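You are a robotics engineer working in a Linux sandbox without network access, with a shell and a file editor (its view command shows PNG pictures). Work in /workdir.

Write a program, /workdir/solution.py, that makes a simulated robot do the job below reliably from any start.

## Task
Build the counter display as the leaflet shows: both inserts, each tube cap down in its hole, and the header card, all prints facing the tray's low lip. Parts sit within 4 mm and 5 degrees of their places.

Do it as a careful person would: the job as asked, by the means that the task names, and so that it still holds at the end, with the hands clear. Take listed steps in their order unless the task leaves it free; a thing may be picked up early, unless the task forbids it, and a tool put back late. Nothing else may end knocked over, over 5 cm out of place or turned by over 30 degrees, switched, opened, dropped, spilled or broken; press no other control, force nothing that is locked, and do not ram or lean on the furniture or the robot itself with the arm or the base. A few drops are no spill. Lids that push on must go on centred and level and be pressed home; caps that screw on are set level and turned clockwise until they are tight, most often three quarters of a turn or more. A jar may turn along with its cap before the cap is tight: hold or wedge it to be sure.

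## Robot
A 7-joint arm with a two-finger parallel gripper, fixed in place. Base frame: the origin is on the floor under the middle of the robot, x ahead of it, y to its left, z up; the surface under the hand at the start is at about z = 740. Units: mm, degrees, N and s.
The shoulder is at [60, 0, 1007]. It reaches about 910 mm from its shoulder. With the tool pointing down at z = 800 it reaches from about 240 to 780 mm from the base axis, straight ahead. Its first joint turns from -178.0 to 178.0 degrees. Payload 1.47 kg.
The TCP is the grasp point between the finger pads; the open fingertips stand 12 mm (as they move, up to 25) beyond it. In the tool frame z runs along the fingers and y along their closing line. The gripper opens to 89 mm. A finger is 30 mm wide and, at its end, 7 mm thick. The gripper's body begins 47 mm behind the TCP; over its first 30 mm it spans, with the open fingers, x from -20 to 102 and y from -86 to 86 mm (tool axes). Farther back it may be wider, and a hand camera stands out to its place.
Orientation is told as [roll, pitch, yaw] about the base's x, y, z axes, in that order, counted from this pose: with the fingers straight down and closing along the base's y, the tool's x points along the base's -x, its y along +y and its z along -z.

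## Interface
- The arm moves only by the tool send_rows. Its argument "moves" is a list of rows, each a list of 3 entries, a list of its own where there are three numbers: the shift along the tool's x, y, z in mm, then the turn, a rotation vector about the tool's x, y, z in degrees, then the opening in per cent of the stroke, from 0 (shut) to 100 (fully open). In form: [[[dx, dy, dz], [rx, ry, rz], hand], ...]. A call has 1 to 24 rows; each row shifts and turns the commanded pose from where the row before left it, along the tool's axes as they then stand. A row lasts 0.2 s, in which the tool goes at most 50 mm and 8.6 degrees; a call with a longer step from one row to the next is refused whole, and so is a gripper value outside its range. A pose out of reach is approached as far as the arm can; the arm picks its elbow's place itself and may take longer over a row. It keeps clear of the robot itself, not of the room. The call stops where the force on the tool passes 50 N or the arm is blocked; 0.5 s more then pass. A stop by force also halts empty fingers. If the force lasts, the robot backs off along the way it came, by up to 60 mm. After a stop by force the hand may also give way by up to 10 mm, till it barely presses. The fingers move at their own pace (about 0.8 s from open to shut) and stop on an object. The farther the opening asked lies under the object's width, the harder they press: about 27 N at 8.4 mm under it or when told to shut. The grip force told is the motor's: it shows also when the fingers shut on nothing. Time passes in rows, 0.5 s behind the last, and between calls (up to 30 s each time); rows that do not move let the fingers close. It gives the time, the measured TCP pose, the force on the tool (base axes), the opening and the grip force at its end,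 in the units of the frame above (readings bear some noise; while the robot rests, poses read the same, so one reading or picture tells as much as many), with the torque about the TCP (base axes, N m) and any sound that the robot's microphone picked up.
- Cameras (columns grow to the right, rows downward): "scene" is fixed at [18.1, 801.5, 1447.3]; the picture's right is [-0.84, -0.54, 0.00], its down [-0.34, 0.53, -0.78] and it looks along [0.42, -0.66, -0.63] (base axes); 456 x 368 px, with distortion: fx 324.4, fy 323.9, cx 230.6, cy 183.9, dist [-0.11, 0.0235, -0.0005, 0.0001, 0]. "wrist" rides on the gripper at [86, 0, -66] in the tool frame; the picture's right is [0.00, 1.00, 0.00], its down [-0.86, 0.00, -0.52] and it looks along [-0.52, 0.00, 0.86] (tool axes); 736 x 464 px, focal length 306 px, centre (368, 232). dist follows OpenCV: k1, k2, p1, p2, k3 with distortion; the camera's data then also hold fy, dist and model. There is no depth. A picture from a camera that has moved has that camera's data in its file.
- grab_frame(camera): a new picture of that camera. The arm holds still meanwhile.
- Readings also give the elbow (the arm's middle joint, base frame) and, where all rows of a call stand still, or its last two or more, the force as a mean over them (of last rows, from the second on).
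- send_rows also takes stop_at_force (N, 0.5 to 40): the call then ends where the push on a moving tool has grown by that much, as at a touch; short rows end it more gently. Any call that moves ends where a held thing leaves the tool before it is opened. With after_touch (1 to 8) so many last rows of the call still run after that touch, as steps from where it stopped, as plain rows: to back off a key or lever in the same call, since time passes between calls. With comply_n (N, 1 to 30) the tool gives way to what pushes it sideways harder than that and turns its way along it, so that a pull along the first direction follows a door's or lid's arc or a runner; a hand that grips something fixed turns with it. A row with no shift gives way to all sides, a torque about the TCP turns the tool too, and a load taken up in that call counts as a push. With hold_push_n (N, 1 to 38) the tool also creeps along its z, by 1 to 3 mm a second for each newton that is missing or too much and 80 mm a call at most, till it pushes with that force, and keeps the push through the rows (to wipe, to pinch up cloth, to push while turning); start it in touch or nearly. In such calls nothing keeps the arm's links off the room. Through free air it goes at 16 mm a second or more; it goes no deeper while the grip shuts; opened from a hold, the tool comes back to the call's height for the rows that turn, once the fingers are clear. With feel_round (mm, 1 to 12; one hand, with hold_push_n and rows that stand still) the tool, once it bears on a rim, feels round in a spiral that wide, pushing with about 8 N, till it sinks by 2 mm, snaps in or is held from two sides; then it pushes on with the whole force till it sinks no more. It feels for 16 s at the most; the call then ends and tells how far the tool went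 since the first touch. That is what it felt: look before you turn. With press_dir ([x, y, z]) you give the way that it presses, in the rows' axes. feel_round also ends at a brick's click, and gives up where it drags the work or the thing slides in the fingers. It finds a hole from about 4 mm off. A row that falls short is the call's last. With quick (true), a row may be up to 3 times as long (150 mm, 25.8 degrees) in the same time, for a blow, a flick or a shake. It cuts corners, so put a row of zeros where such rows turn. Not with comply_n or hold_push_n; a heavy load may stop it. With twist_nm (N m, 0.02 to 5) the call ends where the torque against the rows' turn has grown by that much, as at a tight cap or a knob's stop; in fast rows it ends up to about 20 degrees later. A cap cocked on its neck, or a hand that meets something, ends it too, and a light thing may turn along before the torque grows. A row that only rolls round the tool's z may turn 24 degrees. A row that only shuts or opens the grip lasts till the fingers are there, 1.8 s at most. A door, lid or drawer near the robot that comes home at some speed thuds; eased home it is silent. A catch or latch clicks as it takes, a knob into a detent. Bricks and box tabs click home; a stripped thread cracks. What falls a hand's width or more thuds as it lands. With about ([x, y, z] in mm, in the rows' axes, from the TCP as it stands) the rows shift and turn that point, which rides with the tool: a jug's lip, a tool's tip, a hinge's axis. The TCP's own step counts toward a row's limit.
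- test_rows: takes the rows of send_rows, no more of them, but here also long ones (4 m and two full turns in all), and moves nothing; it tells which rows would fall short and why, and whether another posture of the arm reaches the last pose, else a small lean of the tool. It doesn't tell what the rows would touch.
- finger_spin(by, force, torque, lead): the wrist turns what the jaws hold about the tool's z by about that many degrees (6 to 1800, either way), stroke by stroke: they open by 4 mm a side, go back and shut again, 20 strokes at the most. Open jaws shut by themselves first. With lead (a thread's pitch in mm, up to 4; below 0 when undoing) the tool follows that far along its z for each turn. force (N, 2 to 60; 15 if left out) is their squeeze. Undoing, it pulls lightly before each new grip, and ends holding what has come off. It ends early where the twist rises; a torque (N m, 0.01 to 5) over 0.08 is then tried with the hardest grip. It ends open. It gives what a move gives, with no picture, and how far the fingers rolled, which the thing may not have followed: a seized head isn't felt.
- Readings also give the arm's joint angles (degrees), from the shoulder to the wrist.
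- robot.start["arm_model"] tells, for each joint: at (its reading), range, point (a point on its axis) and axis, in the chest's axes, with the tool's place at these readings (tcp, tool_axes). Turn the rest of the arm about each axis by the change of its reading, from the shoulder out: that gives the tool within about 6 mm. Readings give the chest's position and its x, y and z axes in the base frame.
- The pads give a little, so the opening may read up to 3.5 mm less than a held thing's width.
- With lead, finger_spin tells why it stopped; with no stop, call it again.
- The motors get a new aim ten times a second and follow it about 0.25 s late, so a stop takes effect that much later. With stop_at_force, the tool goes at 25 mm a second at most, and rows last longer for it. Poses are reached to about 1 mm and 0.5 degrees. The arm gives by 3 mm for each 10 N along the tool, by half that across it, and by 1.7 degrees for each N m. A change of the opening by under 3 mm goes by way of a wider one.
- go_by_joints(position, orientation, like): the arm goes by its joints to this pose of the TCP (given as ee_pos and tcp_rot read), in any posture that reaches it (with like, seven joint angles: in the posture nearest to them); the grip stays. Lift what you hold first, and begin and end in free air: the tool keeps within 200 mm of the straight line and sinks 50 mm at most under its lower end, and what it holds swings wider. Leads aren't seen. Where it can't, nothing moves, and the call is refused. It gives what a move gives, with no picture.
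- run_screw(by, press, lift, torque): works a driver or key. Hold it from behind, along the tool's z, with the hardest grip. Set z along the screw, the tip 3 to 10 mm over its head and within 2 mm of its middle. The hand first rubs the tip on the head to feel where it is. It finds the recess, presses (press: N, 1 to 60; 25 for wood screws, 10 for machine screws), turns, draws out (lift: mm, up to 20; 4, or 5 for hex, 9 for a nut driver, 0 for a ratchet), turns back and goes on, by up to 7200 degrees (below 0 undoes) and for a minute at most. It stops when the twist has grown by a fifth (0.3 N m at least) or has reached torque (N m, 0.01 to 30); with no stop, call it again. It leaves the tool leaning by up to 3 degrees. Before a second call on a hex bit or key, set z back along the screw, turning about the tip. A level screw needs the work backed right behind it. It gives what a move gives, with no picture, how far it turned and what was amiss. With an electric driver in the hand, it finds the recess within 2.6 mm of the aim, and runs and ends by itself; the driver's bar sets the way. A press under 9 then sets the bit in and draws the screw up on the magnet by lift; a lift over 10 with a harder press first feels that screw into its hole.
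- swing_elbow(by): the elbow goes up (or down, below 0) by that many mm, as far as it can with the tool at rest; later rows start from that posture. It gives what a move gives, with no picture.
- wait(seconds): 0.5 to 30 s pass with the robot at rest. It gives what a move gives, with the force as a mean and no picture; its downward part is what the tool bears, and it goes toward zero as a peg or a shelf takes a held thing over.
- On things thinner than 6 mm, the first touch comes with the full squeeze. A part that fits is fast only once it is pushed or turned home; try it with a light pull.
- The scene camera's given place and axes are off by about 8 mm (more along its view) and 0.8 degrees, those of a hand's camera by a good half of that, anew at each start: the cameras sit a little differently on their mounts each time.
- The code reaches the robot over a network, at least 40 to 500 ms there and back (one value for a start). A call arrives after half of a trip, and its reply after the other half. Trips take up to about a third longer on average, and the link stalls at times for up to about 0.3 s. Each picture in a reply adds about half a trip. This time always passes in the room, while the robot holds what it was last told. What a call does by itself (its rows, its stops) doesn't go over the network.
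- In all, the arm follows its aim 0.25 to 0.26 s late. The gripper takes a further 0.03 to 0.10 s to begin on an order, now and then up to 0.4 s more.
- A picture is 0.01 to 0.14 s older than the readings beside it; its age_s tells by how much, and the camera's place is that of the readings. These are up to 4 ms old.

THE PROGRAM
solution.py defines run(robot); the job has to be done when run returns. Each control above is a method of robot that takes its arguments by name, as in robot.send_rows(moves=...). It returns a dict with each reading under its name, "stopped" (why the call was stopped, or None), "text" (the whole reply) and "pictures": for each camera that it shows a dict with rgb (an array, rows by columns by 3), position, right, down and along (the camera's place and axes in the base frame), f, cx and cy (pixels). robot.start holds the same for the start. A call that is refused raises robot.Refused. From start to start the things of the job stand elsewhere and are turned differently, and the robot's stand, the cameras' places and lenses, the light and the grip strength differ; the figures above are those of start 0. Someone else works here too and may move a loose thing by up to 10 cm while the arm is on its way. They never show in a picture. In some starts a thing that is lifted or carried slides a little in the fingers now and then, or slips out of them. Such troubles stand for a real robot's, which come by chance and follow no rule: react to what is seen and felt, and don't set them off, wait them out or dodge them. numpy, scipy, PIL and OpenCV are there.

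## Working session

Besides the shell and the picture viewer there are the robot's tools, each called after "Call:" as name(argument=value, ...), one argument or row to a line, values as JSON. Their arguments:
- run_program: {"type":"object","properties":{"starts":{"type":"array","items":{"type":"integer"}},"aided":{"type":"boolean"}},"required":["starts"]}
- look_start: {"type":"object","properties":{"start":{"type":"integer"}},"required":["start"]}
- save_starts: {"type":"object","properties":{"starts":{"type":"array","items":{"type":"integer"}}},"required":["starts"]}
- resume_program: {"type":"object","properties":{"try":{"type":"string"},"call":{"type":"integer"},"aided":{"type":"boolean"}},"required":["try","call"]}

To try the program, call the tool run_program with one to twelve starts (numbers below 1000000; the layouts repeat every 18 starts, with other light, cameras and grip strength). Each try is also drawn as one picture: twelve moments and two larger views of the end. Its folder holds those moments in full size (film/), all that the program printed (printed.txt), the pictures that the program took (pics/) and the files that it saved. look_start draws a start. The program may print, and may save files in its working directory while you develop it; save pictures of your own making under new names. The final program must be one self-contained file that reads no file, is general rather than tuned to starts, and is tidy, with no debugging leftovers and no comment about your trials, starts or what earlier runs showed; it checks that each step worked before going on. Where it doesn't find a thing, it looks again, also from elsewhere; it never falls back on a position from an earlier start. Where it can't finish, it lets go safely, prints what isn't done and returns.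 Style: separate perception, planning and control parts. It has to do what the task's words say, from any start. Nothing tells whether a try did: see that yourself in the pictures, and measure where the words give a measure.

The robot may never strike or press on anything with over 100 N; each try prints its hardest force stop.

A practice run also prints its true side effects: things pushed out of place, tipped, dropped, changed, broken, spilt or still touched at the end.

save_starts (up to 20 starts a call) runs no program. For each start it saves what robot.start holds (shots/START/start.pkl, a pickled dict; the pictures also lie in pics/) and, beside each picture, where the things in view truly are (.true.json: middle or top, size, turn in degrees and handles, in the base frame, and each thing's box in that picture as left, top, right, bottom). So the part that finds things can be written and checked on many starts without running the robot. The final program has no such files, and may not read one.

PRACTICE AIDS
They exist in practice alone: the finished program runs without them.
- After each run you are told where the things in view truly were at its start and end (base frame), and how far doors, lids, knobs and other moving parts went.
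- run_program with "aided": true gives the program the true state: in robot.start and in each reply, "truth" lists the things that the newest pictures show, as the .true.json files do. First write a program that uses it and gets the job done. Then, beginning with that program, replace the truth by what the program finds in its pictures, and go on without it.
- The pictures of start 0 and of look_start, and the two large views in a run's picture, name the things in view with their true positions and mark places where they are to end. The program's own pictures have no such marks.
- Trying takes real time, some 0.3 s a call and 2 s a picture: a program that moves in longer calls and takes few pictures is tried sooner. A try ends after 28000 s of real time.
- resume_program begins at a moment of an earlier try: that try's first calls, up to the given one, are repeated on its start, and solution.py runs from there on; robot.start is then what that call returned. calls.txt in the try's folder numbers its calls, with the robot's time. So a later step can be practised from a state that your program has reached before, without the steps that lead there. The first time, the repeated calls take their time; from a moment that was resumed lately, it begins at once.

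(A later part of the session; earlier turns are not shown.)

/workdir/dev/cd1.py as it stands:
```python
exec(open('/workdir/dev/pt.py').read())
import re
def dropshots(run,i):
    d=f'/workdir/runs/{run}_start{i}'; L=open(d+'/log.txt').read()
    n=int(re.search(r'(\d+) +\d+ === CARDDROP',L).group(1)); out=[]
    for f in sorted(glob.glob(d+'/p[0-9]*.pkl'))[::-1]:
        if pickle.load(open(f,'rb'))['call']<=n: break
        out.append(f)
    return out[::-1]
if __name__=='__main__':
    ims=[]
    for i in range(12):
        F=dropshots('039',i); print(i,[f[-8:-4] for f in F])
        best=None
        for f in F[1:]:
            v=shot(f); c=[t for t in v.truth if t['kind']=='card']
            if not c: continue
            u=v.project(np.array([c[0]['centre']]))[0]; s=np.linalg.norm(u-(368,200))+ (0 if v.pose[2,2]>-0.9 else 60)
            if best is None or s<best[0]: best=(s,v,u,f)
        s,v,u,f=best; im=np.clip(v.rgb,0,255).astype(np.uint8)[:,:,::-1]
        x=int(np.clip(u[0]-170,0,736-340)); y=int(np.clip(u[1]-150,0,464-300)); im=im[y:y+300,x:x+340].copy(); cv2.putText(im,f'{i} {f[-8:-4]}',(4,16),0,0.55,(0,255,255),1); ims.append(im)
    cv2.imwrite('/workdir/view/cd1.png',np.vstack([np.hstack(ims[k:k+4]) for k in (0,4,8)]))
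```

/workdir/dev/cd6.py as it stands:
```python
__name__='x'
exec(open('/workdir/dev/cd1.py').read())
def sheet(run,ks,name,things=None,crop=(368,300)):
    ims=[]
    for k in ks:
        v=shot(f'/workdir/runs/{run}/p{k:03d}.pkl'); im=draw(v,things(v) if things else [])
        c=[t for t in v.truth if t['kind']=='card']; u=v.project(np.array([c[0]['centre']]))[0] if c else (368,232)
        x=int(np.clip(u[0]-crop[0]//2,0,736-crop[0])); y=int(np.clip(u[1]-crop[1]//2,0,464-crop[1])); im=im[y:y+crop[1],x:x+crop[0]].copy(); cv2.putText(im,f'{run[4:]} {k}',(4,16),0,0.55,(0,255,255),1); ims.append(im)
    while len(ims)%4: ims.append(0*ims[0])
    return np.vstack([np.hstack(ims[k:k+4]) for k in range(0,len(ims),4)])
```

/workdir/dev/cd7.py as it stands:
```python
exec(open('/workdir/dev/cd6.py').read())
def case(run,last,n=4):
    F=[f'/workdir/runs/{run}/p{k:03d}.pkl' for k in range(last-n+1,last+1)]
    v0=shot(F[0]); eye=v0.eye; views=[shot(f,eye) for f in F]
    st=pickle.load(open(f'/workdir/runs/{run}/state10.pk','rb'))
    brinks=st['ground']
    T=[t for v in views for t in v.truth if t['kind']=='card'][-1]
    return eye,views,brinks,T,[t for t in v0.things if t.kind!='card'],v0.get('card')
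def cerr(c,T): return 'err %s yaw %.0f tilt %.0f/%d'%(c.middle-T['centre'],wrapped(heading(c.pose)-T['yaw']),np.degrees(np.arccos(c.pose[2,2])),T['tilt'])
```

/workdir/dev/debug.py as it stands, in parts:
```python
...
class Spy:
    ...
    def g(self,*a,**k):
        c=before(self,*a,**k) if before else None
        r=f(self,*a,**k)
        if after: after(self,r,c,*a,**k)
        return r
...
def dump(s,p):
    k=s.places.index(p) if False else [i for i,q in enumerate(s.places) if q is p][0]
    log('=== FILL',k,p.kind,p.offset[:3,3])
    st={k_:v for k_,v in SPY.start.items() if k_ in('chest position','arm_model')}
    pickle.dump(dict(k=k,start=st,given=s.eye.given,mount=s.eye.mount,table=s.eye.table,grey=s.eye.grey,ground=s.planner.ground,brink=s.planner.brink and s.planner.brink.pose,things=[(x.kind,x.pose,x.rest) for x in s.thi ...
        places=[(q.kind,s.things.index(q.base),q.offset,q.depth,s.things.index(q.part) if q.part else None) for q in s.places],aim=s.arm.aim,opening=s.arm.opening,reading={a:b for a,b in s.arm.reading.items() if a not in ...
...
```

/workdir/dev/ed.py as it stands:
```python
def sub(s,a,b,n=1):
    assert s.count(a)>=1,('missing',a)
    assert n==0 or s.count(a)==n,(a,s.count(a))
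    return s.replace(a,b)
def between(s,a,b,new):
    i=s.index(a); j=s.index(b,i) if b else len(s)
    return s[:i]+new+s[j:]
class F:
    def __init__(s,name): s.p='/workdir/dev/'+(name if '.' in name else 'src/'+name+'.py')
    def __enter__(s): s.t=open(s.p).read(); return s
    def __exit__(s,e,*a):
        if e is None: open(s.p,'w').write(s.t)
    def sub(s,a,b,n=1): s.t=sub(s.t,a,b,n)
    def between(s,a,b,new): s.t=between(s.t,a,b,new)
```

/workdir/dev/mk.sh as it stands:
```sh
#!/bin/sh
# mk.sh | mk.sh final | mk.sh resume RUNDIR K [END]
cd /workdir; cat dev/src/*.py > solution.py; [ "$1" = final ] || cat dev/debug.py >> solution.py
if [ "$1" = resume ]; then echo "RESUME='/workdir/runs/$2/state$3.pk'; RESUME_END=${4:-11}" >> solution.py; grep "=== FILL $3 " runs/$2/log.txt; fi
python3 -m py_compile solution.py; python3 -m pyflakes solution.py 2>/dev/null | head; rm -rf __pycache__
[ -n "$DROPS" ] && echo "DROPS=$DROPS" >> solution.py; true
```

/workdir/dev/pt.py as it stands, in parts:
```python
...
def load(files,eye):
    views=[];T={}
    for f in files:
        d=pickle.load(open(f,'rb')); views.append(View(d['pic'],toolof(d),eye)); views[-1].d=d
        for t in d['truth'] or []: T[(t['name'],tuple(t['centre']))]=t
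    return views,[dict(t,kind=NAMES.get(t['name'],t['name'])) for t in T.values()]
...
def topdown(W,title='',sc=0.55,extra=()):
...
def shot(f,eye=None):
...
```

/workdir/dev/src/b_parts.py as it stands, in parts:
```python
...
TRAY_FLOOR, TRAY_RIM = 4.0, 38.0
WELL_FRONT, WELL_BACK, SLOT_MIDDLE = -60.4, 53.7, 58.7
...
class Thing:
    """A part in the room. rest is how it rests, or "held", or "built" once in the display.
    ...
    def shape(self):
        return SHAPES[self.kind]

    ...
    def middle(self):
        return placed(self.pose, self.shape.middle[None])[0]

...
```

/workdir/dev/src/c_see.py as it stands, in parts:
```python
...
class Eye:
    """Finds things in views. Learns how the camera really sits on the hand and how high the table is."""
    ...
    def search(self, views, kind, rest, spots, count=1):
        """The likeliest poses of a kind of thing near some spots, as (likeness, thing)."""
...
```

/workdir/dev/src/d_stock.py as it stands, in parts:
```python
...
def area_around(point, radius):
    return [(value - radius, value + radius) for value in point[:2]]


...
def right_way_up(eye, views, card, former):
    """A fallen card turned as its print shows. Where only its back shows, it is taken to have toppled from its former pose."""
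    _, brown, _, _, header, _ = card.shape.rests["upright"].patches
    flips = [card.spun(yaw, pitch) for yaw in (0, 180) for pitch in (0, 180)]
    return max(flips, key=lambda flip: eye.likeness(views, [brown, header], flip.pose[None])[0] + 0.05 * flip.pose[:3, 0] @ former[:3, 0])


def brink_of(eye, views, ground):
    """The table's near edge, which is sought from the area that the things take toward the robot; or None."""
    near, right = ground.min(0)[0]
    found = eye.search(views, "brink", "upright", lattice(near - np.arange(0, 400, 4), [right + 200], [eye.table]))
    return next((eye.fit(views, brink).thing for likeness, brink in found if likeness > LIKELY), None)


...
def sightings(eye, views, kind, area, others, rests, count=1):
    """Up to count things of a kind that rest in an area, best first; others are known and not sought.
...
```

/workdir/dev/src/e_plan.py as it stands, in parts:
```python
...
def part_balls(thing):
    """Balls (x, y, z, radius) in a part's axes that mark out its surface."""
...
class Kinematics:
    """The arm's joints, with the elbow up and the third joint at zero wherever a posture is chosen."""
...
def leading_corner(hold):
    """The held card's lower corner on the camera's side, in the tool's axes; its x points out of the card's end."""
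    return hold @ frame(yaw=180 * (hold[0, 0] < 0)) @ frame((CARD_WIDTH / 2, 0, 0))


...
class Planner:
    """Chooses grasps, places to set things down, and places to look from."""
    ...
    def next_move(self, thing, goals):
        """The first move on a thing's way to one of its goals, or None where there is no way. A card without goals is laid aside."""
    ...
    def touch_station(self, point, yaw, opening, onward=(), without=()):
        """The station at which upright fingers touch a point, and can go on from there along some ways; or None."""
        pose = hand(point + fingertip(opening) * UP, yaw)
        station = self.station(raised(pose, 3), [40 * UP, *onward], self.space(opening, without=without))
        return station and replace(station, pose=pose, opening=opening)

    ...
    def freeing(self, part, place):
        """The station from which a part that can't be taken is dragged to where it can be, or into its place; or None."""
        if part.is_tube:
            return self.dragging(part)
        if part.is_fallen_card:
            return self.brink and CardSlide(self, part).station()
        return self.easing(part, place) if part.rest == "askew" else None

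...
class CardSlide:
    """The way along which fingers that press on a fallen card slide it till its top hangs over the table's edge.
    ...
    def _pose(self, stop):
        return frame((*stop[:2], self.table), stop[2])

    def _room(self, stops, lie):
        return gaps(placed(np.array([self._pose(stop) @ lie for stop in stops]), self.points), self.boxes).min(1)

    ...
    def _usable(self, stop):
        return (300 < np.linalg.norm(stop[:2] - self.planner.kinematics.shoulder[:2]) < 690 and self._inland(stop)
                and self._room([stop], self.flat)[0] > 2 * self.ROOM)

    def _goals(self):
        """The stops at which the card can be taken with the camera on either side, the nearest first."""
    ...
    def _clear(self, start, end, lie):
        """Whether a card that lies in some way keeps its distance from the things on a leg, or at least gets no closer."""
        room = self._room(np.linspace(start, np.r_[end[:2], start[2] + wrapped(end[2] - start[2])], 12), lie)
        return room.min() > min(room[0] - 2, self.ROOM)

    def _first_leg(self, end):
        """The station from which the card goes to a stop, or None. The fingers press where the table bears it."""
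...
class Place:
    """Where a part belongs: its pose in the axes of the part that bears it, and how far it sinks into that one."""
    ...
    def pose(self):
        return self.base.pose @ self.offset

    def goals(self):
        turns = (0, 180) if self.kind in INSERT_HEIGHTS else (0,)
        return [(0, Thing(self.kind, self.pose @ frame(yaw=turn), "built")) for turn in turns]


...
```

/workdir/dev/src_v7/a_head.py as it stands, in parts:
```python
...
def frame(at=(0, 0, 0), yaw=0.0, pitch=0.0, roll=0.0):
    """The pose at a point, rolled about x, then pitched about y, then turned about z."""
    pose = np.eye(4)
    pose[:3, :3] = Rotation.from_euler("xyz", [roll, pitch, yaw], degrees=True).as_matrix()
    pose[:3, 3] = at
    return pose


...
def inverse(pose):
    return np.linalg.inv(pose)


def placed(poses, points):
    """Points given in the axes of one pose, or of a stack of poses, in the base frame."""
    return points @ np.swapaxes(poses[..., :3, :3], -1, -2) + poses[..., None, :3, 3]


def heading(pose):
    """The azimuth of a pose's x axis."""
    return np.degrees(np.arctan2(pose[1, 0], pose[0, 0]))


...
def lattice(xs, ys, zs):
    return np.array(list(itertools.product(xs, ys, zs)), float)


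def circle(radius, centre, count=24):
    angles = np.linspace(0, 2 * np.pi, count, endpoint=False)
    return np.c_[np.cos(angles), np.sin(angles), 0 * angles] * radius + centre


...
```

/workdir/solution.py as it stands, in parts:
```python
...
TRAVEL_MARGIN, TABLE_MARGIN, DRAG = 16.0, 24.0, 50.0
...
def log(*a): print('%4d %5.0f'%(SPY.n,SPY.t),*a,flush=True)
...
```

View /workdir/view/a.png

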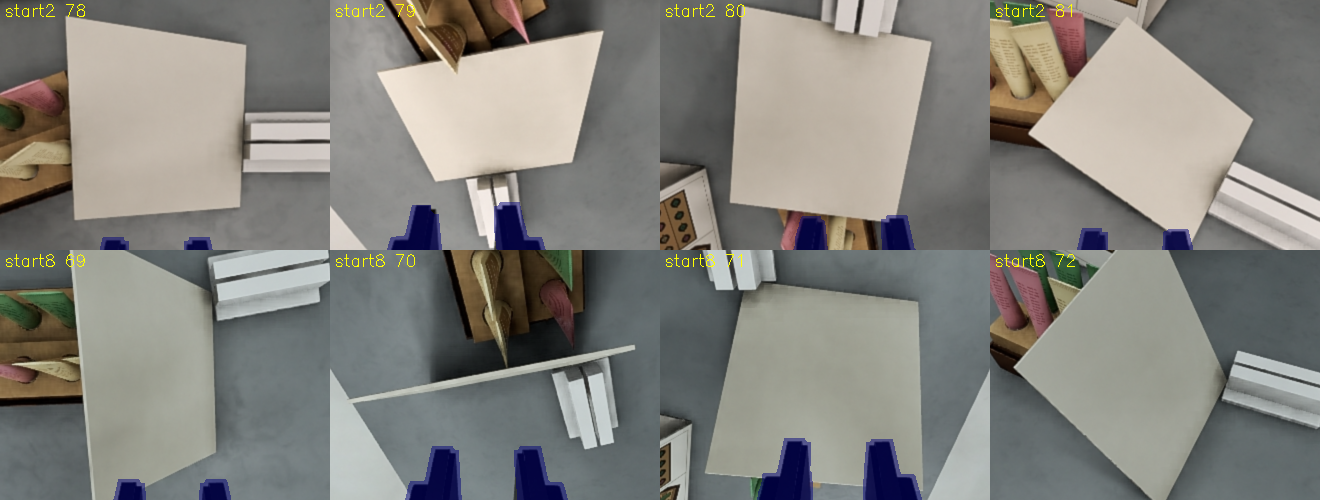

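```bash
cd /workdir; cat > dev/cd5.py <<'E'
exec(open('/workdir/dev/cd7.py').read())
import os
def setup(name):
    run,i=name.split('_'); d=f'{run}_start{i}'; cache=f'/tmp/cardsetup_{name}.pk'
    if not os.path.exists(cache):
        F=dropshots(run,int(i)); h=shot(F[0]).held
        last=int(F[-8][-7:-4]) if run=='039' else {'041_3':79,'041_4':89,'041_5':70}[name]
        eye,views,ground,T,things,c0=case(d,last)
        area=np.clip(area_around(c0.middle,190),ground.min(0).T-20,ground.max(0).T+60)
        c=right_way_up(eye,views,sightings(eye,views,'card',area,things,['askew'])[0],h.pose); print(cerr(c,T))
        b=brink_of(eye,[shot(f'/workdir/runs/{d}/p{k:03d}.pkl',eye) for k in range(7)],ground)
        pickle.dump((eye.table,ground,b.pose,[(t.kind,t.pose,t.rest) for t in things+[c]]),open(cache,'wb'))
    table,ground,b,things=pickle.load(open(cache,'rb')); eye=Eye(); eye.table=table
    things=[Thing(*t) for t in things]; P=Planner(Kinematics((60,0,1007)),eye,things); P.ground,P.brink=ground,Thing('brink',b)
    tray=[t for t in things if t.kind=='tray'][0]
    return P,things[-1],Place('card',tray,frame((0,SLOT_MIDDLE,TRAY_FLOOR)),34)
def sim(name):
    P,c,place=setup(name); things,eye=P.things,P.eye; print(name,c.middle.round(),'tilt %.0f'%np.degrees(np.arccos(c.pose[2,2])),'face','up' if c.pose[2,1]<0 else 'down')
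    trail=[placed(c.pose,part_balls(c)[:,:3])]
    for step in range(9):
        near=any(t.is_tube and np.linalg.norm((t.middle-c.middle)[:2])<150 for t in things)
        t0=time.time(); m=P.next_move(c,[] if near else place.goals()); t1=time.time()
        if m:
            print('   MOVE near',near,'->',m.target.rest,m.target.middle.round(),'cost %d/%d/%d'%(m.grasp.cost,m.pick.cost,m.put.cost),'tool z',m.grasp.pose[:3,2],'hold',leading_corner(m.grasp.hold)[:3,3].round(),'%.1fs'%(t1-t0),flush=True)
            if m.target.rest=='built': break
            c.pose=frame((*m.target.middle[:2],eye.table+1.4),heading(m.target.pose))@c.shape.rests['askew'].pose
        else:
            s=P.freeing(c,place.pose)
            if s is None: print('   STUCK %.1fs'%(time.time()-t1),flush=True); break
            print('   drag near',near,'at',(s.pose[:3,3]-c.middle).round(),'way',s.way.round(),'turn %.0f j7 %.0f'%(s.turn,s.before[6]),'%.1fs %.1fs'%(t1-t0,time.time()-t1),flush=True)
            p=s.pose[:3,3]; q=frame(p+s.way,s.turn)@frame(-p)@c.pose; mid=placed(q,c.shape.middle[None])[0]
            flip=frame(c.shape.middle,180*(c.pose[2,1]>0))@frame(-c.shape.middle)
            c.pose=frame((*mid[:2],eye.table+1.4),np.degrees(np.arctan2(q[1,2],q[0,2]))-90)@c.shape.rests['askew'].pose@flip
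        trail.append(placed(c.pose,np.r_[np.linspace((-94,0,0),(-94,0,200),20),np.linspace((94,0,0),(94,0,200),20),np.linspace((-94,0,200),(94,0,200),60),np.linspace((-94,0,0),(94,0,0),12)]))
    trail+=[placed(P.brink.pose,lattice(range(-1200,1200,15),[0],[0]))]
    cv2.imwrite(f'/tmp/cd5_{name}.png',topdown([t for t in things if t.kind not in('card','obstacle')],name,0.33,trail))
for name in sys.argv[1:]: sim(name)
E
(python3 dev/cd5.py 039_{0,1,2,3,4,5} 041_3 > /tmp/a.txt 2>&1 &); python3 dev/cd5.py 039_{6,7,8,9,10,11} > /tmp/b.txt 2>&1; sleep 30; cat /tmp/a.txt /tmp/b.txt | grep -v "^err" | cut -c1-150
```

```text
039_0 [530. -67. 773.] tilt 78 face down
   MOVE near True -> askew [ 437. -170.  810.] cost 70/0/63 tool z [ 0.69 -0.62 -0.38] hold [ 70.   0. 202.] 3.2s
   drag near False at [ 0.  0. 21.] way [  90. -178.    0.] turn -60 j7 20 0.6s 0.3s
   drag near False at [ 0.  0. 21.] way [-157.  -19.    0.] turn -44 j7 -22 0.7s 0.3s
   drag near False at [ 0.  0. 21.] way [-109.    6.    0.] turn -32 j7 8 1.1s 0.3s
   MOVE near False -> built [467. 146. 844.] cost 190/0/42 tool z [ 0.87  0.   -0.5 ] hold [ 70.   0. 202.] 1.8s
039_1 [663. -63. 762.] tilt 79 face down
   MOVE near True -> askew [ 615. -186.  810.] cost 265/17/31 tool z [-0.04 -0.93 -0.37] hold [161.   0. 115.] 2.6s
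   drag near False at [ 0.  0. 21.] way [ -62. -190.    0.] turn 58 j7 -36 0.6s 0.3s
   drag near False at [ 0.  0. 21.] way [-109.  -56.    0.] turn 39 j7 -22 1.8s 0.2s
   drag near False at [ 0.  0. 21.] way [98. 32.  0.] turn 24 j7 17 1.8s 0.2s
   drag near False at [ 0.  0. 21.] way [-47.  18.   0.] turn 16 j7 2 1.5s 0.2s
   drag near False at [ 0.  0. 21.] way [-84. -16.   0.] turn 26 j7 -15 1.6s 0.2s
   MOVE near False -> built [491.  -0. 844.] cost 190/0/30 tool z [ 0.87 -0.   -0.5 ] hold [ 70.   0. 202.] 1.5s
039_2 [ 635. -101.  780.] tilt 68 face down
   MOVE near True -> askew [ 607. -150.  810.] cost 218/18/50 tool z [ 0.05 -0.62 -0.78] hold [  4.   0. 205.] 2.5s
   drag near False at [66. 69. 21.] way [-172.  -63.    0.] turn -11 j7 91 1.0s 0.4s
   MOVE near False -> built [578.  69. 845.] cost 206/0/31 tool z [ 0.3   0.81 -0.5 ] hold [ 30.   0. 202.] 1.1s
039_3 [741. 154. 800.] tilt 55 face down
   MOVE near True -> askew [528. -40. 810.] cost 38/11/73 tool z [ 0.81 -0.14 -0.57] hold [  4.   0. 205.] 3.2s
   drag near False at [ 0.  0. 21.] way [  50. -137.    0.] turn 42 j7 25 1.1s 0.2s
   drag near False at [ 0.  0. 21.] way [  13. -109.    0.] turn 26 j7 -31 2.0s 0.2s
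   drag near False at [ 0.  0. 21.] way [-180.  -30.    0.] turn 52 j7 23 1.9s 0.2s
   MOVE near False -> built [681. 230. 844.] cost 190/0/50 tool z [ 0.87 -0.   -0.5 ] hold [ 70.   0. 202.] 1.5s
039_4 [555.  79. 820.] tilt 38 face up
   MOVE near True -> askew [408. -22. 810.] cost 10/2/36 tool z [ 0.01 -0.62 -0.79] hold [ 70.   0. 202.] 4.7s
   drag near False at [ 0.  0. 21.] way [ -46. -137.    0.] turn 32 j7 25 1.6s 0.3s
   drag near False at [ 0.  0. 21.] way [  31. -124.    0.] turn 28 j7 -31 2.1s 0.3s
   drag near False at [ 0.  0. 21.] way [ 11. -77.   0.] turn 26 j7 18 1.6s 0.3s
   drag near False at [ 0.  0. 21.] way [-106.   13.    0.] turn 29 j7 -14 1.4s 0.3s
   MOVE near False -> built [497. 197. 845.] cost 190/0/42 tool z [ 0.86 -0.06 -0.5 ] hold [ 70.   0. 202.] 1.7s
039_5 [611.  -9. 761.] tilt 90 face up
   drag near True at [ 37. -39.   9.] way [112.  31.   0.] turn 9 j7 42 0.6s 0.4s
   drag near False at [ 0.  0. 21.] way [ -43. -183.    0.] turn 22 j7 39 0.6s 0.4s
   drag near False at [ 0.  0. 21.] way [ -33. -189.    0.] turn 55 j7 0 1.3s 0.3s
   drag near False at [ 0.  0. 21.] way [-134.   13.    0.] turn 39 j7 19 2.0s 0.3s
   drag near False at [ 0.  0. 21.] way [-195.   -2.    0.] turn 11 j7 -26 1.5s 0.3s
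   MOVE near False -> built [526. 194. 844.] cost 190/0/40 tool z [ 0.87  0.   -0.5 ] hold [ 70.   0. 202.] 1.7s
039_6 [ 637. -148.  744.] tilt 91 face up
   drag near False at [ 0.  0. 21.] way [ -24. -142.    0.] turn 18 j7 22 0.6s 0.3s
   drag near False at [ 0.  0. 21.] way [-143.  -74.    0.] turn -41 j7 -9 0.5s 0.3s
   drag near False at [ 0.  0. 21.] way [-171.   68.    0.] turn -38 j7 19 0.5s 0.3s
   drag near False at [ 0.  0. 21.] way [102. -32.   0.] turn -22 j7 -42 0.8s 0.3s
   drag near False at [ 0.  0. 21.] way [-138.  -45.    0.] turn -41 j7 -13 0.9s 0.3s
   MOVE near False -> built [616. 127. 844.] cost 190/0/36 tool z [ 0.82  0.27 -0.5 ] hold [ 70.   0. 202.] 1.6s
039_7 [599. -30. 809.] tilt 48 face down
   MOVE near True -> askew [ 477. -178.  810.] cost 26/3/44 tool z [ 0.11 -0.73 -0.67] hold [ 30.   0. 202.] 3.3s
   drag near False at [ 0.  0. 21.] way [-105.   60.    0.] turn -37 j7 -32 0.8s 0.3s
   MOVE near False -> built [510.  25. 844.] cost 206/0/66 tool z [ 0.41  0.76 -0.5 ] hold [ 30.   0. 202.] 1.4s
039_8 [618. -35. 825.] tilt 34 face down
   MOVE near True -> askew [ 554. -199.  810.] cost 30/2/42 tool z [-0.15 -0.54 -0.83] hold [ 74.   0. 194.] 4.3s
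   drag near False at [ 0.  0. 21.] way [  -2. -176.    0.] turn 46 j7 39 0.7s 0.2s
   drag near False at [ 0.  0. 21.] way [-64. -57.   0.] turn 21 j7 -22 1.7s 0.2s
   drag near False at [ 0.  0. 21.] way [ 42. 174.   0.] turn 32 j7 39 1.8s 0.2s
   drag near False at [ 0.  0. 21.] way [ 10. -94.   0.] turn 28 j7 23 2.0s 0.2s
   drag near False at [ 0.  0. 21.] way [-81. -10.   0.] turn 24 j7 -13 1.4s 0.2s
   MOVE near False -> built [601.  86. 845.] cost 190/0/33 tool z [ 0.87 -0.   -0.5 ] hold [ 70.   0. 202.] 1.6s
039_9 [460.  29. 742.] tilt 90 face down
   drag near False at [ 0.  0. 21.] way [ -53. -147.    0.] turn 16 j7 -11 1.4s 0.3s
   drag near False at [ 0.  0. 21.] way [ -46. -191.    0.] turn -31 j7 40 1.3s 0.3s
   MOVE near False -> built [546. 288. 844.] cost 190/0/42 tool z [ 0.87  0.   -0.5 ] hold [ 70.   0. 202.] 1.5s
039_10 [690.   2. 773.] tilt 72 face down
   STUCK 0.2s
039_11 [ 576. -173.  766.] tilt 90 face down
   MOVE near False -> built [640.  78. 844.] cost 190/20/25 tool z [ 0.25  0.84 -0.48] hold [ 70.   0. 202.] 1.0s
```

```bash
cd /workdir; cat > /tmp/t.py <<'E'
exec(open('/workdir/dev/cd5.py').read().split("for name in sys.argv")[0])
P,c,place=setup('039_10'); S=CardSlide(P,c); print([g.round() for g in itertools.islice(S._goals(),6)],S.start)
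print(placed(c.pose,c.shape.corners).round())
pts=placed(c.pose, lattice((0, -55, 55), [0], (100, 22, 178))); print(pts.round())
for p in pts: print([bool(P.touch_station(p,y,66,without=[c])) for y in S.start[2]+np.arange(0,360,90)])
print(S._room([S.start],inverse(S._pose(S.start))@c.pose))
for w in circle(60,(0,0,0),8): print(w.round(),S._clear(S.start,S.start+w,inverse(S._pose(S.start))@c.pose),bool(S._first_leg(S.start+w)),S._usable(S.start+w),S._usable(S.start+2.5*w))
print([(t.kind,t.middle.round()) for t in P.things if not t.is_tube])
last=int(dropshots('039',10)[-8][-7:-4])
cv2.imwrite('/workdir/view/a.png',sheet('039_start10',range(last-3,last+1),'',crop=(330,300)))
E
python3 /tmp/t.py
```

```text
[array([ 460., -316., -180.]), array([ 460., -356., -180.]), array([ 460.,  364., -180.]), array([ 460., -396., -180.]), array([ 460.,  404., -180.]), array([ 460.,  444., -180.])] [690.34   1.8   86.33]
[[ 779.  -99.  740.]
 [ 791.   91.  802.]
 [ 779. -100.  743.]
 [ 791.   90.  805.]
 [ 590.  -87.  740.]
 [ 602.  103.  802.]
 [ 590.  -88.  743.]
 [ 602.  102.  805.]]
[[690.   2. 773.]
 [686. -72. 749.]
 [695.  76. 796.]
 [745.  -2. 773.]
 [740. -76. 749.]
 [750.  72. 797.]
 [635.   5. 773.]
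 [631. -69. 749.]
 [640.  79. 796.]]
[False, False, True, True]
[True, False, True, True]
[True, False, True, False]
[True, False, True, True]
[True, False, True, False]
[True, False, True, True]
[False, False, True, True]
[True, False, True, True]
[True, False, True, False]
[1.21]
[60.  0.  0.] True True False False
[42. 42.  0.] False False False False
[ 0. 60.  0.] False False False False
[-42.  42.   0.] False False False False
[-60.   0.   0.] False False False False
[-42. -42.   0.] False False False False
[ -0. -60.   0.] False False False False
[ 42. -42.   0.] False False False False
[('leaflet', array([968., 202., 873.])), ('tin', array([1017., -320.,  795.])), ('tray', array([614., 147., 759.])), ('tall insert', array([613., 121., 771.])), ('low insert', array([618., 178., 760.])), ('block', array([ 734., -160.,  757.])), ('card', array([690.,   2., 773.]))]
```

View /workdir/view/a.png

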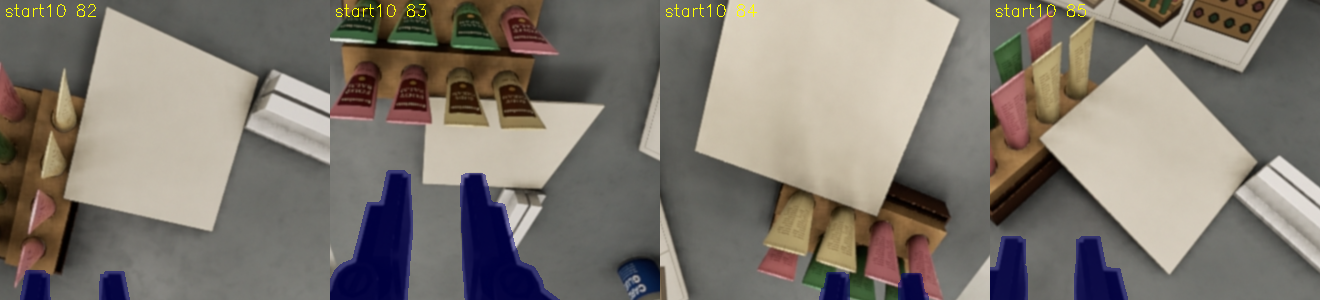

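```bash
cd /workdir; dev/mk.sh; echo "CARDDROP=[4,7,10,9,16,5,9,12,19,6,8,14]" >> solution.py
cat > dev/cl.sh <<'E'
#!/bin/sh
# card part of the log
for d in /workdir/runs/$1; do echo "#### $d"; awk '/=== FILL 10/{p=1} p' $d/log.txt | grep -E "${2:-fell|found|take|took|DRAG|hold|enter|confirm|Stopped|TROUBLE (the|it)|stop:.*row [1-9]:|Error|SHORT}" | grep -v "no room" | cut -c1-${W:-150}; done
E
chmod +x dev/cl.sh
```

```text
(no output)
```

Call:
run_program(
  starts=[120,121,122,123,127,128],
  aided=true,
)

```text
start 120: the program ran to its end; ended at 920 s after 593 calls; force stops 0; side effects: none; picture: runs/042_start120/film.png
truly, at the start (base frame, mm): display tray middle [603.0, 43.0, 759.0], turned -163.0 degrees; tall display insert middle [668.0, 349.0, 767.0], turned -90.0 degrees; low display insert middle [573.0, 337.0, 756.0], turned -86.0 degrees; header card middle [733.0, -268.0, 848.0], turned -77.0 degrees; body cream travel tube middle [429.0, 410.0, 748.0], turned -95.0 degrees; body cream travel tube middle [476.0, -183.0, 748.0], turned -73.0 degrees; foot balm travel tube middle [429.0, 291.0, 748.0], turned -88.0 degrees; foot balm travel tube middle [566.0, -398.0, 748.0], turned -102.0 degrees; foot balm travel tube middle [444.0, -82.0, 748.0], turned -89.0 degrees; hand cream travel tube middle [459.0, 350.0, 748.0], turned -92.0 degrees; hand cream travel tube middle [576.0, -313.0, 748.0], turned -112.0 degrees; hand cream travel tube middle [519.0, 183.0, 748.0], turned -91.0 degrees
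truly, at the end (base frame, mm): display tray middle [604.0, 42.0, 759.0], turned -163.0 degrees; tall display insert middle [612.0, 18.0, 771.0], turned -163.0 degrees; low display insert middle [595.0, 73.0, 760.0], turned -163.0 degrees; header card middle [621.0, -17.0, 844.0], turned -163.0 degrees; body cream travel tube middle [680.0, 38.0, 830.0], turned -163.0 degrees; body cream travel tube middle [636.0, 25.0, 830.0], turned -163.0 degrees; foot balm travel tube middle [590.0, 11.0, 830.0], turned -163.0 degrees; foot balm travel tube middle [662.0, 94.0, 808.0], turned -163.0 degrees; foot balm travel tube middle [546.0, -3.0, 830.0], turned -163.0 degrees; hand cream travel tube middle [573.0, 67.0, 808.0], turned -163.0 degrees; hand cream travel tube middle [618.0, 80.0, 808.0], turned -163.0 degrees; hand cream travel tube middle [527.0, 52.0, 808.0], turned -163.0 degrees; display leaflet middle [849.0, 133.0, 873.0], turned -88.0 degrees
[] troubles 2 finds 2 misfits 0
calls 593 pics 76 sim 920 real 532 cpu 65  END card [2.9, 0.0, 2.0] rest [2.2, 0.0, 0.0]

start 121: the program ran to its end; ended at 1317 s after 767 calls; force stops 0; side effects: none; picture: runs/042_start121/film.png
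truly, at the start (base frame, mm): display tray middle [624.0, 129.0, 759.0], turned 3.0 degrees; tall display insert middle [742.0, 459.0, 767.0], turned -89.0 degrees; low display insert middle [635.0, 450.0, 756.0], turned -94.0 degrees; header card middle [697.0, -146.0, 848.0], turned -129.0 degrees; body cream travel tube middle [514.0, 525.0, 748.0], turned -88.0 degrees; body cream travel tube middle [517.0, -86.0, 748.0], turned -102.0 degrees; foot balm travel tube middle [526.0, 372.0, 748.0], turned -91.0 degrees; foot balm travel tube middle [510.0, -282.0, 748.0], turned -66.0 degrees; foot balm travel tube middle [573.0, 17.0, 748.0], turned -83.0 degrees; hand cream travel tube middle [511.0, 450.0, 748.0], turned -83.0 degrees; hand cream travel tube middle [519.0, -180.0, 748.0], turned -96.0 degrees; hand cream travel tube middle [573.0, 242.0, 748.0], turned -80.0 degrees
truly, at the end (base frame, mm): display tray middle [625.0, 131.0, 759.0], turned 3.0 degrees; tall display insert middle [624.0, 157.0, 771.0], turned -177.0 degrees; low display insert middle [628.0, 101.0, 760.0], turned 3.0 degrees; header card middle [624.0, 189.0, 844.0], turned 3.0 degrees; body cream travel tube middle [601.0, 154.0, 830.0], turned 3.0 degrees; body cream travel tube middle [553.0, 153.0, 830.0], turned 3.0 degrees; foot balm travel tube middle [694.0, 161.0, 830.0], turned 3.0 degrees; foot balm travel tube middle [558.0, 97.0, 808.0], turned 3.0 degrees; foot balm travel tube middle [646.0, 158.0, 830.0], turned 3.0 degrees; hand cream travel tube middle [699.0, 105.0, 808.0], turned 3.0 degrees; hand cream travel tube middle [652.0, 102.0, 808.0], turned 3.0 degrees; hand cream travel tube middle [605.0, 100.0, 808.0], turned 3.0 degrees
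[] troubles 3 finds 3 misfits 1
calls 767 pics 88 sim 1317 real 766 cpu 108  END card [2.2, 0.0, 0.0] rest [2.5, 0.0, 0.0]

start 122: the program ran to its end; ended at 1201 s after 706 calls; force stops 0; side effects: none; picture: runs/042_start122/film.png
truly, at the start (base frame, mm): display tray middle [599.0, 227.0, 759.0], turned 177.0 degrees; tall display insert middle [662.0, 442.0, 767.0], turned -102.0 degrees; low display insert middle [544.0, 454.0, 756.0], turned -94.0 degrees; header card middle [633.0, -45.0, 848.0], turned -91.0 degrees; body cream travel tube middle [491.0, 629.0, 748.0], turned -103.0 degrees; body cream travel tube middle [439.0, -46.0, 748.0], turned -91.0 degrees; foot balm travel tube middle [432.0, 424.0, 748.0], turned -93.0 degrees; foot balm travel tube middle [499.0, -254.0, 748.0], turned -111.0 degrees; foot balm travel tube middle [479.0, 83.0, 748.0], turned -50.0 degrees; hand cream travel tube middle [387.0, 504.0, 748.0], turned -106.0 degrees; hand cream travel tube middle [466.0, -148.0, 748.0], turned -120.0 degrees; hand cream travel tube middle [395.0, 225.0, 748.0], turned -97.0 degrees; slotted block middle [636.0, -45.0, 757.0], turned -91.0 degrees
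truly, at the end (base frame, mm): display tray middle [600.0, 225.0, 759.0], turned 177.0 degrees; tall display insert middle [598.0, 199.0, 771.0], turned -3.0 degrees; low display insert middle [602.0, 258.0, 760.0], turned 177.0 degrees; header card middle [619.0, 104.0, 790.0], turned 178.0 degrees; body cream travel tube middle [668.0, 197.0, 830.0], turned 178.0 degrees; body cream travel tube middle [622.0, 198.0, 830.0], turned 180.0 degrees; foot balm travel tube middle [575.0, 200.0, 830.0], turned 178.0 degrees; foot balm travel tube middle [673.0, 253.0, 808.0], turned 177.0 degrees; foot balm travel tube middle [529.0, 203.0, 830.0], turned 177.0 degrees; hand cream travel tube middle [579.0, 259.0, 808.0], turned 177.0 degrees; hand cream travel tube middle [626.0, 257.0, 808.0], turned 177.0 degrees; hand cream travel tube middle [532.0, 262.0, 808.0], turned 177.0 degrees; slotted block middle [636.0, -45.0, 757.0], turned -91.0 degrees
['Stopped: there is no card that can be found and taken. Not done: card.'] troubles 5 finds 5 misfits 0
calls 706 pics 92 sim 1201 real 649 cpu 83  END card [85.4, 1.0, 61.0] rest [2.3, 3.0, 3.0]

start 123: the program ran to its end; ended at 1040 s after 579 calls; force stops 0; side effects: none; picture: runs/042_start123/film.png
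truly, at the start (base frame, mm): display tray middle [560.0, 5.0, 759.0], turned -5.0 degrees; tall display insert middle [742.0, 263.0, 767.0], turned 81.0 degrees; low display insert middle [605.0, 349.0, 756.0], turned -83.0 degrees; header card middle [737.0, -214.0, 848.0], turned -91.0 degrees; body cream travel tube middle [457.0, 365.0, 748.0], turned -84.0 degrees; body cream travel tube middle [467.0, -233.0, 748.0], turned -102.0 degrees; foot balm travel tube middle [441.0, 229.0, 748.0], turned -98.0 degrees; foot balm travel tube middle [585.0, -397.0, 748.0], turned -100.0 degrees; foot balm travel tube middle [585.0, -107.0, 748.0], turned -87.0 degrees; hand cream travel tube middle [446.0, 296.0, 748.0], turned -97.0 degrees; hand cream travel tube middle [446.0, -334.0, 748.0], turned -134.0 degrees; hand cream travel tube middle [586.0, 170.0, 748.0], turned -61.0 degrees
truly, at the end (base frame, mm): display tray middle [561.0, 6.0, 759.0], turned -5.0 degrees; tall display insert middle [563.0, 31.0, 771.0], turned 175.0 degrees; low display insert middle [559.0, -26.0, 760.0], turned 175.0 degrees; header card middle [747.0, -144.0, 772.0], turned -166.0 degrees; body cream travel tube middle [541.0, 34.0, 830.0], turned -5.0 degrees; body cream travel tube middle [493.0, 38.0, 830.0], turned -5.0 degrees; foot balm travel tube middle [634.0, 25.0, 830.0], turned -5.0 degrees; foot balm travel tube middle [489.0, -19.0, 808.0], turned -6.0 degrees; foot balm travel tube middle [587.0, 30.0, 830.0], turned -5.0 degrees; hand cream travel tube middle [630.0, -33.0, 808.0], turned -5.0 degrees; hand cream travel tube middle [582.0, -28.0, 808.0], turned -5.0 degrees; hand cream travel tube middle [535.0, -23.0, 808.0], turned -5.0 degrees
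['Stopped: there is no card that can be found and taken. Not done: card.'] troubles 1 finds 1 misfits 0
calls 579 pics 72 sim 1040 real 565 cpu 58  END card [285.2, 161.0, 72.0] rest [2.3, 1.0, 0.0]

start 127: the program ran to its end; ended at 1029 s after 719 calls; force stops 0; side effects: none; picture: runs/042_start127/film.png
truly, at the start (base frame, mm): display tray middle [490.0, 58.0, 759.0], turned -180.0 degrees; tall display insert middle [680.0, 193.0, 767.0], turned -177.0 degrees; low display insert middle [650.0, 477.0, 756.0], turned -45.0 degrees; header card middle [776.0, -182.0, 848.0], turned -109.0 degrees; body cream travel tube middle [445.0, 466.0, 748.0], turned -97.0 degrees; body cream travel tube middle [534.0, -137.0, 748.0], turned -81.0 degrees; foot balm travel tube middle [463.0, 342.0, 748.0], turned -87.0 degrees; foot balm travel tube middle [563.0, -285.0, 748.0], turned -90.0 degrees; foot balm travel tube middle [521.0, -57.0, 748.0], turned -85.0 degrees; hand cream travel tube middle [587.0, 294.0, 748.0], turned -128.0 degrees; hand cream travel tube middle [443.0, -231.0, 748.0], turned -119.0 degrees; hand cream travel tube middle [456.0, 261.0, 748.0], turned -63.0 degrees
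truly, at the end (base frame, mm): display tray middle [491.0, 57.0, 759.0], turned -180.0 degrees; tall display insert middle [492.0, 31.0, 771.0], turned -180.0 degrees; low display insert middle [490.0, 89.0, 760.0], turned 0.0 degrees; header card middle [648.0, -89.0, 741.0], turned -137.0 degrees; body cream travel tube middle [562.0, 31.0, 830.0], turned -170.0 degrees; body cream travel tube middle [516.0, 31.0, 830.0], turned -179.0 degrees; foot balm travel tube middle [468.0, 30.0, 830.0], turned -179.0 degrees; foot balm travel tube middle [562.0, 89.0, 808.0], turned -179.0 degrees; foot balm travel tube middle [422.0, 30.0, 830.0], turned -180.0 degrees; hand cream travel tube middle [468.0, 89.0, 808.0], turned -180.0 degrees; hand cream travel tube middle [515.0, 89.0, 808.0], turned -179.0 degrees; hand cream travel tube middle [420.0, 88.0, 808.0], turned -179.0 degrees
['Stopped: there is no card that can be found and taken. Not done: card.'] troubles 4 finds 4 misfits 0
calls 719 pics 93 sim 1029 real 576 cpu 73  END card [207.1, 43.0, 90.0] rest [2.3, 10.0, 0.0]

start 128: the program ran to its end; ended at 1055 s after 693 calls; force stops 0; side effects: none; picture: runs/042_start128/film.png
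truly, at the start (base frame, mm): display tray middle [635.0, 79.0, 759.0], turned 100.0 degrees; tall display insert middle [730.0, 349.0, 767.0], turned 101.0 degrees; low display insert middle [606.0, 310.0, 756.0], turned -74.0 degrees; header card middle [594.0, -248.0, 848.0], turned -99.0 degrees; body cream travel tube middle [543.0, 479.0, 748.0], turned -89.0 degrees; body cream travel tube middle [434.0, -193.0, 748.0], turned -97.0 degrees; foot balm travel tube middle [437.0, 269.0, 748.0], turned -92.0 degrees; foot balm travel tube middle [440.0, -358.0, 748.0], turned -120.0 degrees; foot balm travel tube middle [441.0, -76.0, 748.0], turned -103.0 degrees; hand cream travel tube middle [464.0, 331.0, 748.0], turned -91.0 degrees; hand cream travel tube middle [482.0, -265.0, 748.0], turned -97.0 degrees; hand cream travel tube middle [458.0, 150.0, 748.0], turned -60.0 degrees
truly, at the end (base frame, mm): display tray middle [634.0, 79.0, 759.0], turned 100.0 degrees; tall display insert middle [609.0, 74.0, 771.0], turned -80.0 degrees; low display insert middle [665.0, 83.0, 760.0], turned -80.0 degrees; header card middle [573.0, 68.0, 844.0], turned 100.0 degrees; body cream travel tube middle [621.0, 5.0, 830.0], turned 100.0 degrees; body cream travel tube middle [611.0, 51.0, 830.0], turned 100.0 degrees; foot balm travel tube middle [605.0, 97.0, 830.0], turned 100.0 degrees; foot balm travel tube middle [676.0, 13.0, 808.0], turned 100.0 degrees; foot balm travel tube middle [596.0, 145.0, 830.0], turned 100.0 degrees; hand cream travel tube middle [660.0, 106.0, 808.0], turned 100.0 degrees; hand cream travel tube middle [667.0, 61.0, 808.0], turned 100.0 degrees; hand cream travel tube middle [652.0, 153.0, 808.0], turned 100.0 degrees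; display leaflet middle [916.0, 179.0, 873.0], turned -96.0 degrees
[] troubles 2 finds 2 misfits 0
calls 693 pics 84 sim 1054 real 628 cpu 99  END card [3.3, 0.0, 2.0] rest [2.2, 0.0, 0.0]
```

```bash
cd /workdir; W=165 dev/cl.sh '042_*' | grep -v "stop:\|hold p"
```

```text
#### /workdir/runs/042_start120
 521   784 take card upright [ 734.4 -269.   848.3] -> built [621.  -13.5 844.4] top cost 40/0/11
 533   802   took w 2.8
 537   806   fell [([637.0, -145.0, 761.0], -133.0, 84)] block [ 737.6 -268.3  757.4] tray [603.7  42.6 759.4]
 537   806   TROUBLE the arm was stopped
 557   842   found True askew [ 636.8 -144.5  762.1] hd -133 err [-0.2  0.5  1.1  0.3] tilt 84
 557   842 take card askew [ 636.8 -144.5  762.1] -> built [621.  -13.5 844.4] top cost 202/19/64
 570   881   took w 2.9
 588   912   enter True at [ 1.1 -0.3 -1.7] [-0.5, 0.4, 0.9] [0.0, -0.01, -0.04]
 592   916   confirm True err [ 0.5 -0.3  0.3 -0.1] tilt 2
#### /workdir/runs/042_start121
 667  1091 take card upright [ 697.2 -145.   848.2] -> built [621.6 189.5 844.3] top cost 10/0/12
 680  1114   took w 2.5
 684  1120   fell [([516.0, -57.0, 741.0], -88.0, 90)] block [ 699.8 -147.1  757.3] tray [624.9 130.9 759.3]
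 684  1120   TROUBLE the arm was stopped
 702  1152   found True askew [516.1 -57.2 742.1] hd -88 err [ 0.1 -0.2  1.1  0.5] tilt 90
 702  1152 DRAG card [516.1 -57.2 742.1] hd -88 at [516.1 -57.2 762.9] way [ -21.6 -115.2    0. ] turn 12
 725  1220   found True askew [ 494.3 -172.2  742.5] hd -76 err [ 0.3 -0.2  1.5 -0.4] tilt 90
 725  1220 take card askew [ 494.3 -172.2  742.5] -> built [621.7 189.2 844.3] top cost 228/14/90
 738  1263   took w 3.1
 762  1308   enter True at [1.5 0.2 5.6] [0.6, 0.7, 0.8] [0.01, -0.02, -0.01]
 766  1312   confirm True err [-0.4 -0.2  0.3  0.3] tilt 0
#### /workdir/runs/042_start122
 670  1114 take card upright [633.1 -44.7 848.3] -> built [596.  167.  844.4] top cost 10/0/10
 682  1136   took w 3.0
 686  1142   fell [([619.0, 104.0, 790.0], 178.0, 61)] block [636.4 -44.8 757.4] tray [599.4 225.6 759.4]
 686  1142   TROUBLE the arm was stopped
 705  1174   found True askew [619.4 103.4 790.9] hd 178 err [ 0.4 -0.6  0.9  0.2] tilt 61
Stopped: there is no card that can be found and taken. Not done: card.
#### /workdir/runs/042_start123
 493   876 take card upright [ 737.6 -214.7  848.3] -> built [566.6  63.8 844.4] top cost 64/0/17
 505   897   took w 2.7
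 509   903   fell [([747.0, -144.0, 772.0], -166.0, 72)] block [ 740.9 -214.8  757.4] tray [561.2   5.4 759.4]
 509   903   TROUBLE the arm was stopped
 528   939   found True askew [ 748.1 -144.3  771.3] hd -166 err [ 1.1 -0.3 -0.7  0.1] tilt 72
Stopped: there is no card that can be found and taken. Not done: card.
#### /workdir/runs/042_start127
 665   936 take card upright [ 776.9 -182.3  848.3] -> built [491.   -1.8 844.4] top cost 82/4/23
 677   952   took w 2.9
 681   956   fell [([648.0, -89.0, 741.0], -137.0, 90)] block [ 779.9 -183.3  757.4] tray [490.7  56.9 759.4]
 681   956   TROUBLE the arm was stopped
 699   982    REFUSED go_by_joints it found no way there; nothing moved
 702   984   confirm False None
 718  1008   found True askew [648.4 -89.4 742. ] hd -137 err [ 0.4 -0.4  1.   0. ] tilt 90
Stopped: there is no card that can be found and taken. Not done: card.
#### /workdir/runs/042_start128
 547   792 take card upright [ 594.4 -248.8  848.3] -> built [576.2  68.6 844.4] top cost 10/0/16
 560   813   took w 2.6
 564   821   fell [([509.0, -113.0, 741.0], 132.0, 90)] block [ 597.8 -249.3  757.4] tray [634.   78.6 759.4]
 564   821   TROUBLE the arm was stopped
 582   848   found True askew [ 508.6 -113.5  740.4] hd 132 err [-0.4 -0.5 -0.6 -0.1] tilt 90
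 634   934 DRAG card [ 508.6 -113.5  740.4] hd 132 at [ 508.6 -113.5  761.1] way [ -90.2 -121.5    0. ] turn 38
 658   980   found True askew [ 419.  -232.5  742. ] hd 167 err [-1.  -0.5  1.   0.3] tilt 90
 658   980 take card askew [ 419.  -232.5  742. ] -> built [576.8  68.7 844.4] top cost 206/14/33
 671  1020   took w 3.0
 688  1047   enter True at [ 0.3  0.7 -0.7] [-0.8, 0.3, 0.9] [0.05, 0.0, -0.04]
 692  1050   confirm True err [ 0.1  0.6  0.3 -0.2] tilt 2
```

```bash
cd /workdir; python3 - <<'E'
exec(open('/workdir/dev/ed.py').read())
with F('cd5.py') as f:
    f.sub("""{'041_3':79,'041_4':89,'041_5':70}[name]""","""{'041_3':79,'041_4':89,'041_5':70}[name] if run=='041' else int(re.search(r'find_card p(\\d+)',open(f'/workdir/runs/{d}/log.txt').read().split('CARDDROP')[1]).group(1))""")
E
python3 dev/cd5.py 042_122 042_123 042_127 041_3 | cut -c1-150; python3 - <<'E'
exec(open('/workdir/dev/cd6.py').read())
ims=[]
for i in (122,123,127):
    last=int(re.search(r'find_card p(\d+)',open(f'/workdir/runs/042_start{i}/log.txt').read().split('CARDDROP')[1]).group(1))
    s=sheet(f'042_start{i}',[last-3,last-1,last],'',crop=(330,264)); t=cv2.imread(f'/tmp/cd5_042_{i}.png'); ims.append(np.hstack([s[:,:990],t]))
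cv2.imwrite('/workdir/view/a.png',np.vstack(ims))
E
```

```text
err [ 0.44 -0.5   0.78] yaw 0 tilt 60/61
042_122 [619. 103. 791.] tilt 60 face down
   STUCK 0.3s
err [ 1.1  -0.32 -0.67] yaw 0 tilt 72/72
042_123 [ 748. -144.  771.] tilt 72 face up
   STUCK 0.3s
err [ 0.42 -0.42  0.96] yaw 0 tilt 90/90
042_127 [648. -89. 742.] tilt 90 face down
   STUCK 0.4s
041_3 [694. 149. 824.] tilt 34 face down
   MOVE near True -> askew [578. -96. 810.] cost 127/17/48 tool z [ 0.25 -0.77 -0.59] hold [193.   0.  83.] 4.5s
   drag near False at [ 0.  0. 21.] way [-140.  -10.    0.] turn 35 j7 -30 0.6s 0.2s
   drag near False at [ 0.  0. 21.] way [  55. -113.    0.] turn 39 j7 20 1.8s 0.3s
   drag near False at [ 0.  0. 21.] way [ 97. -67.   0.] turn 35 j7 -30 2.5s 0.3s
   drag near False at [ 0.  0. 21.] way [-180.  -10.    0.] turn 52 j7 23 2.1s 0.2s
   MOVE near False -> built [682. 229. 844.] cost 190/0/52 tool z [ 0.87 -0.   -0.5 ] hold [ 70.   0. 202.] 1.5s
```

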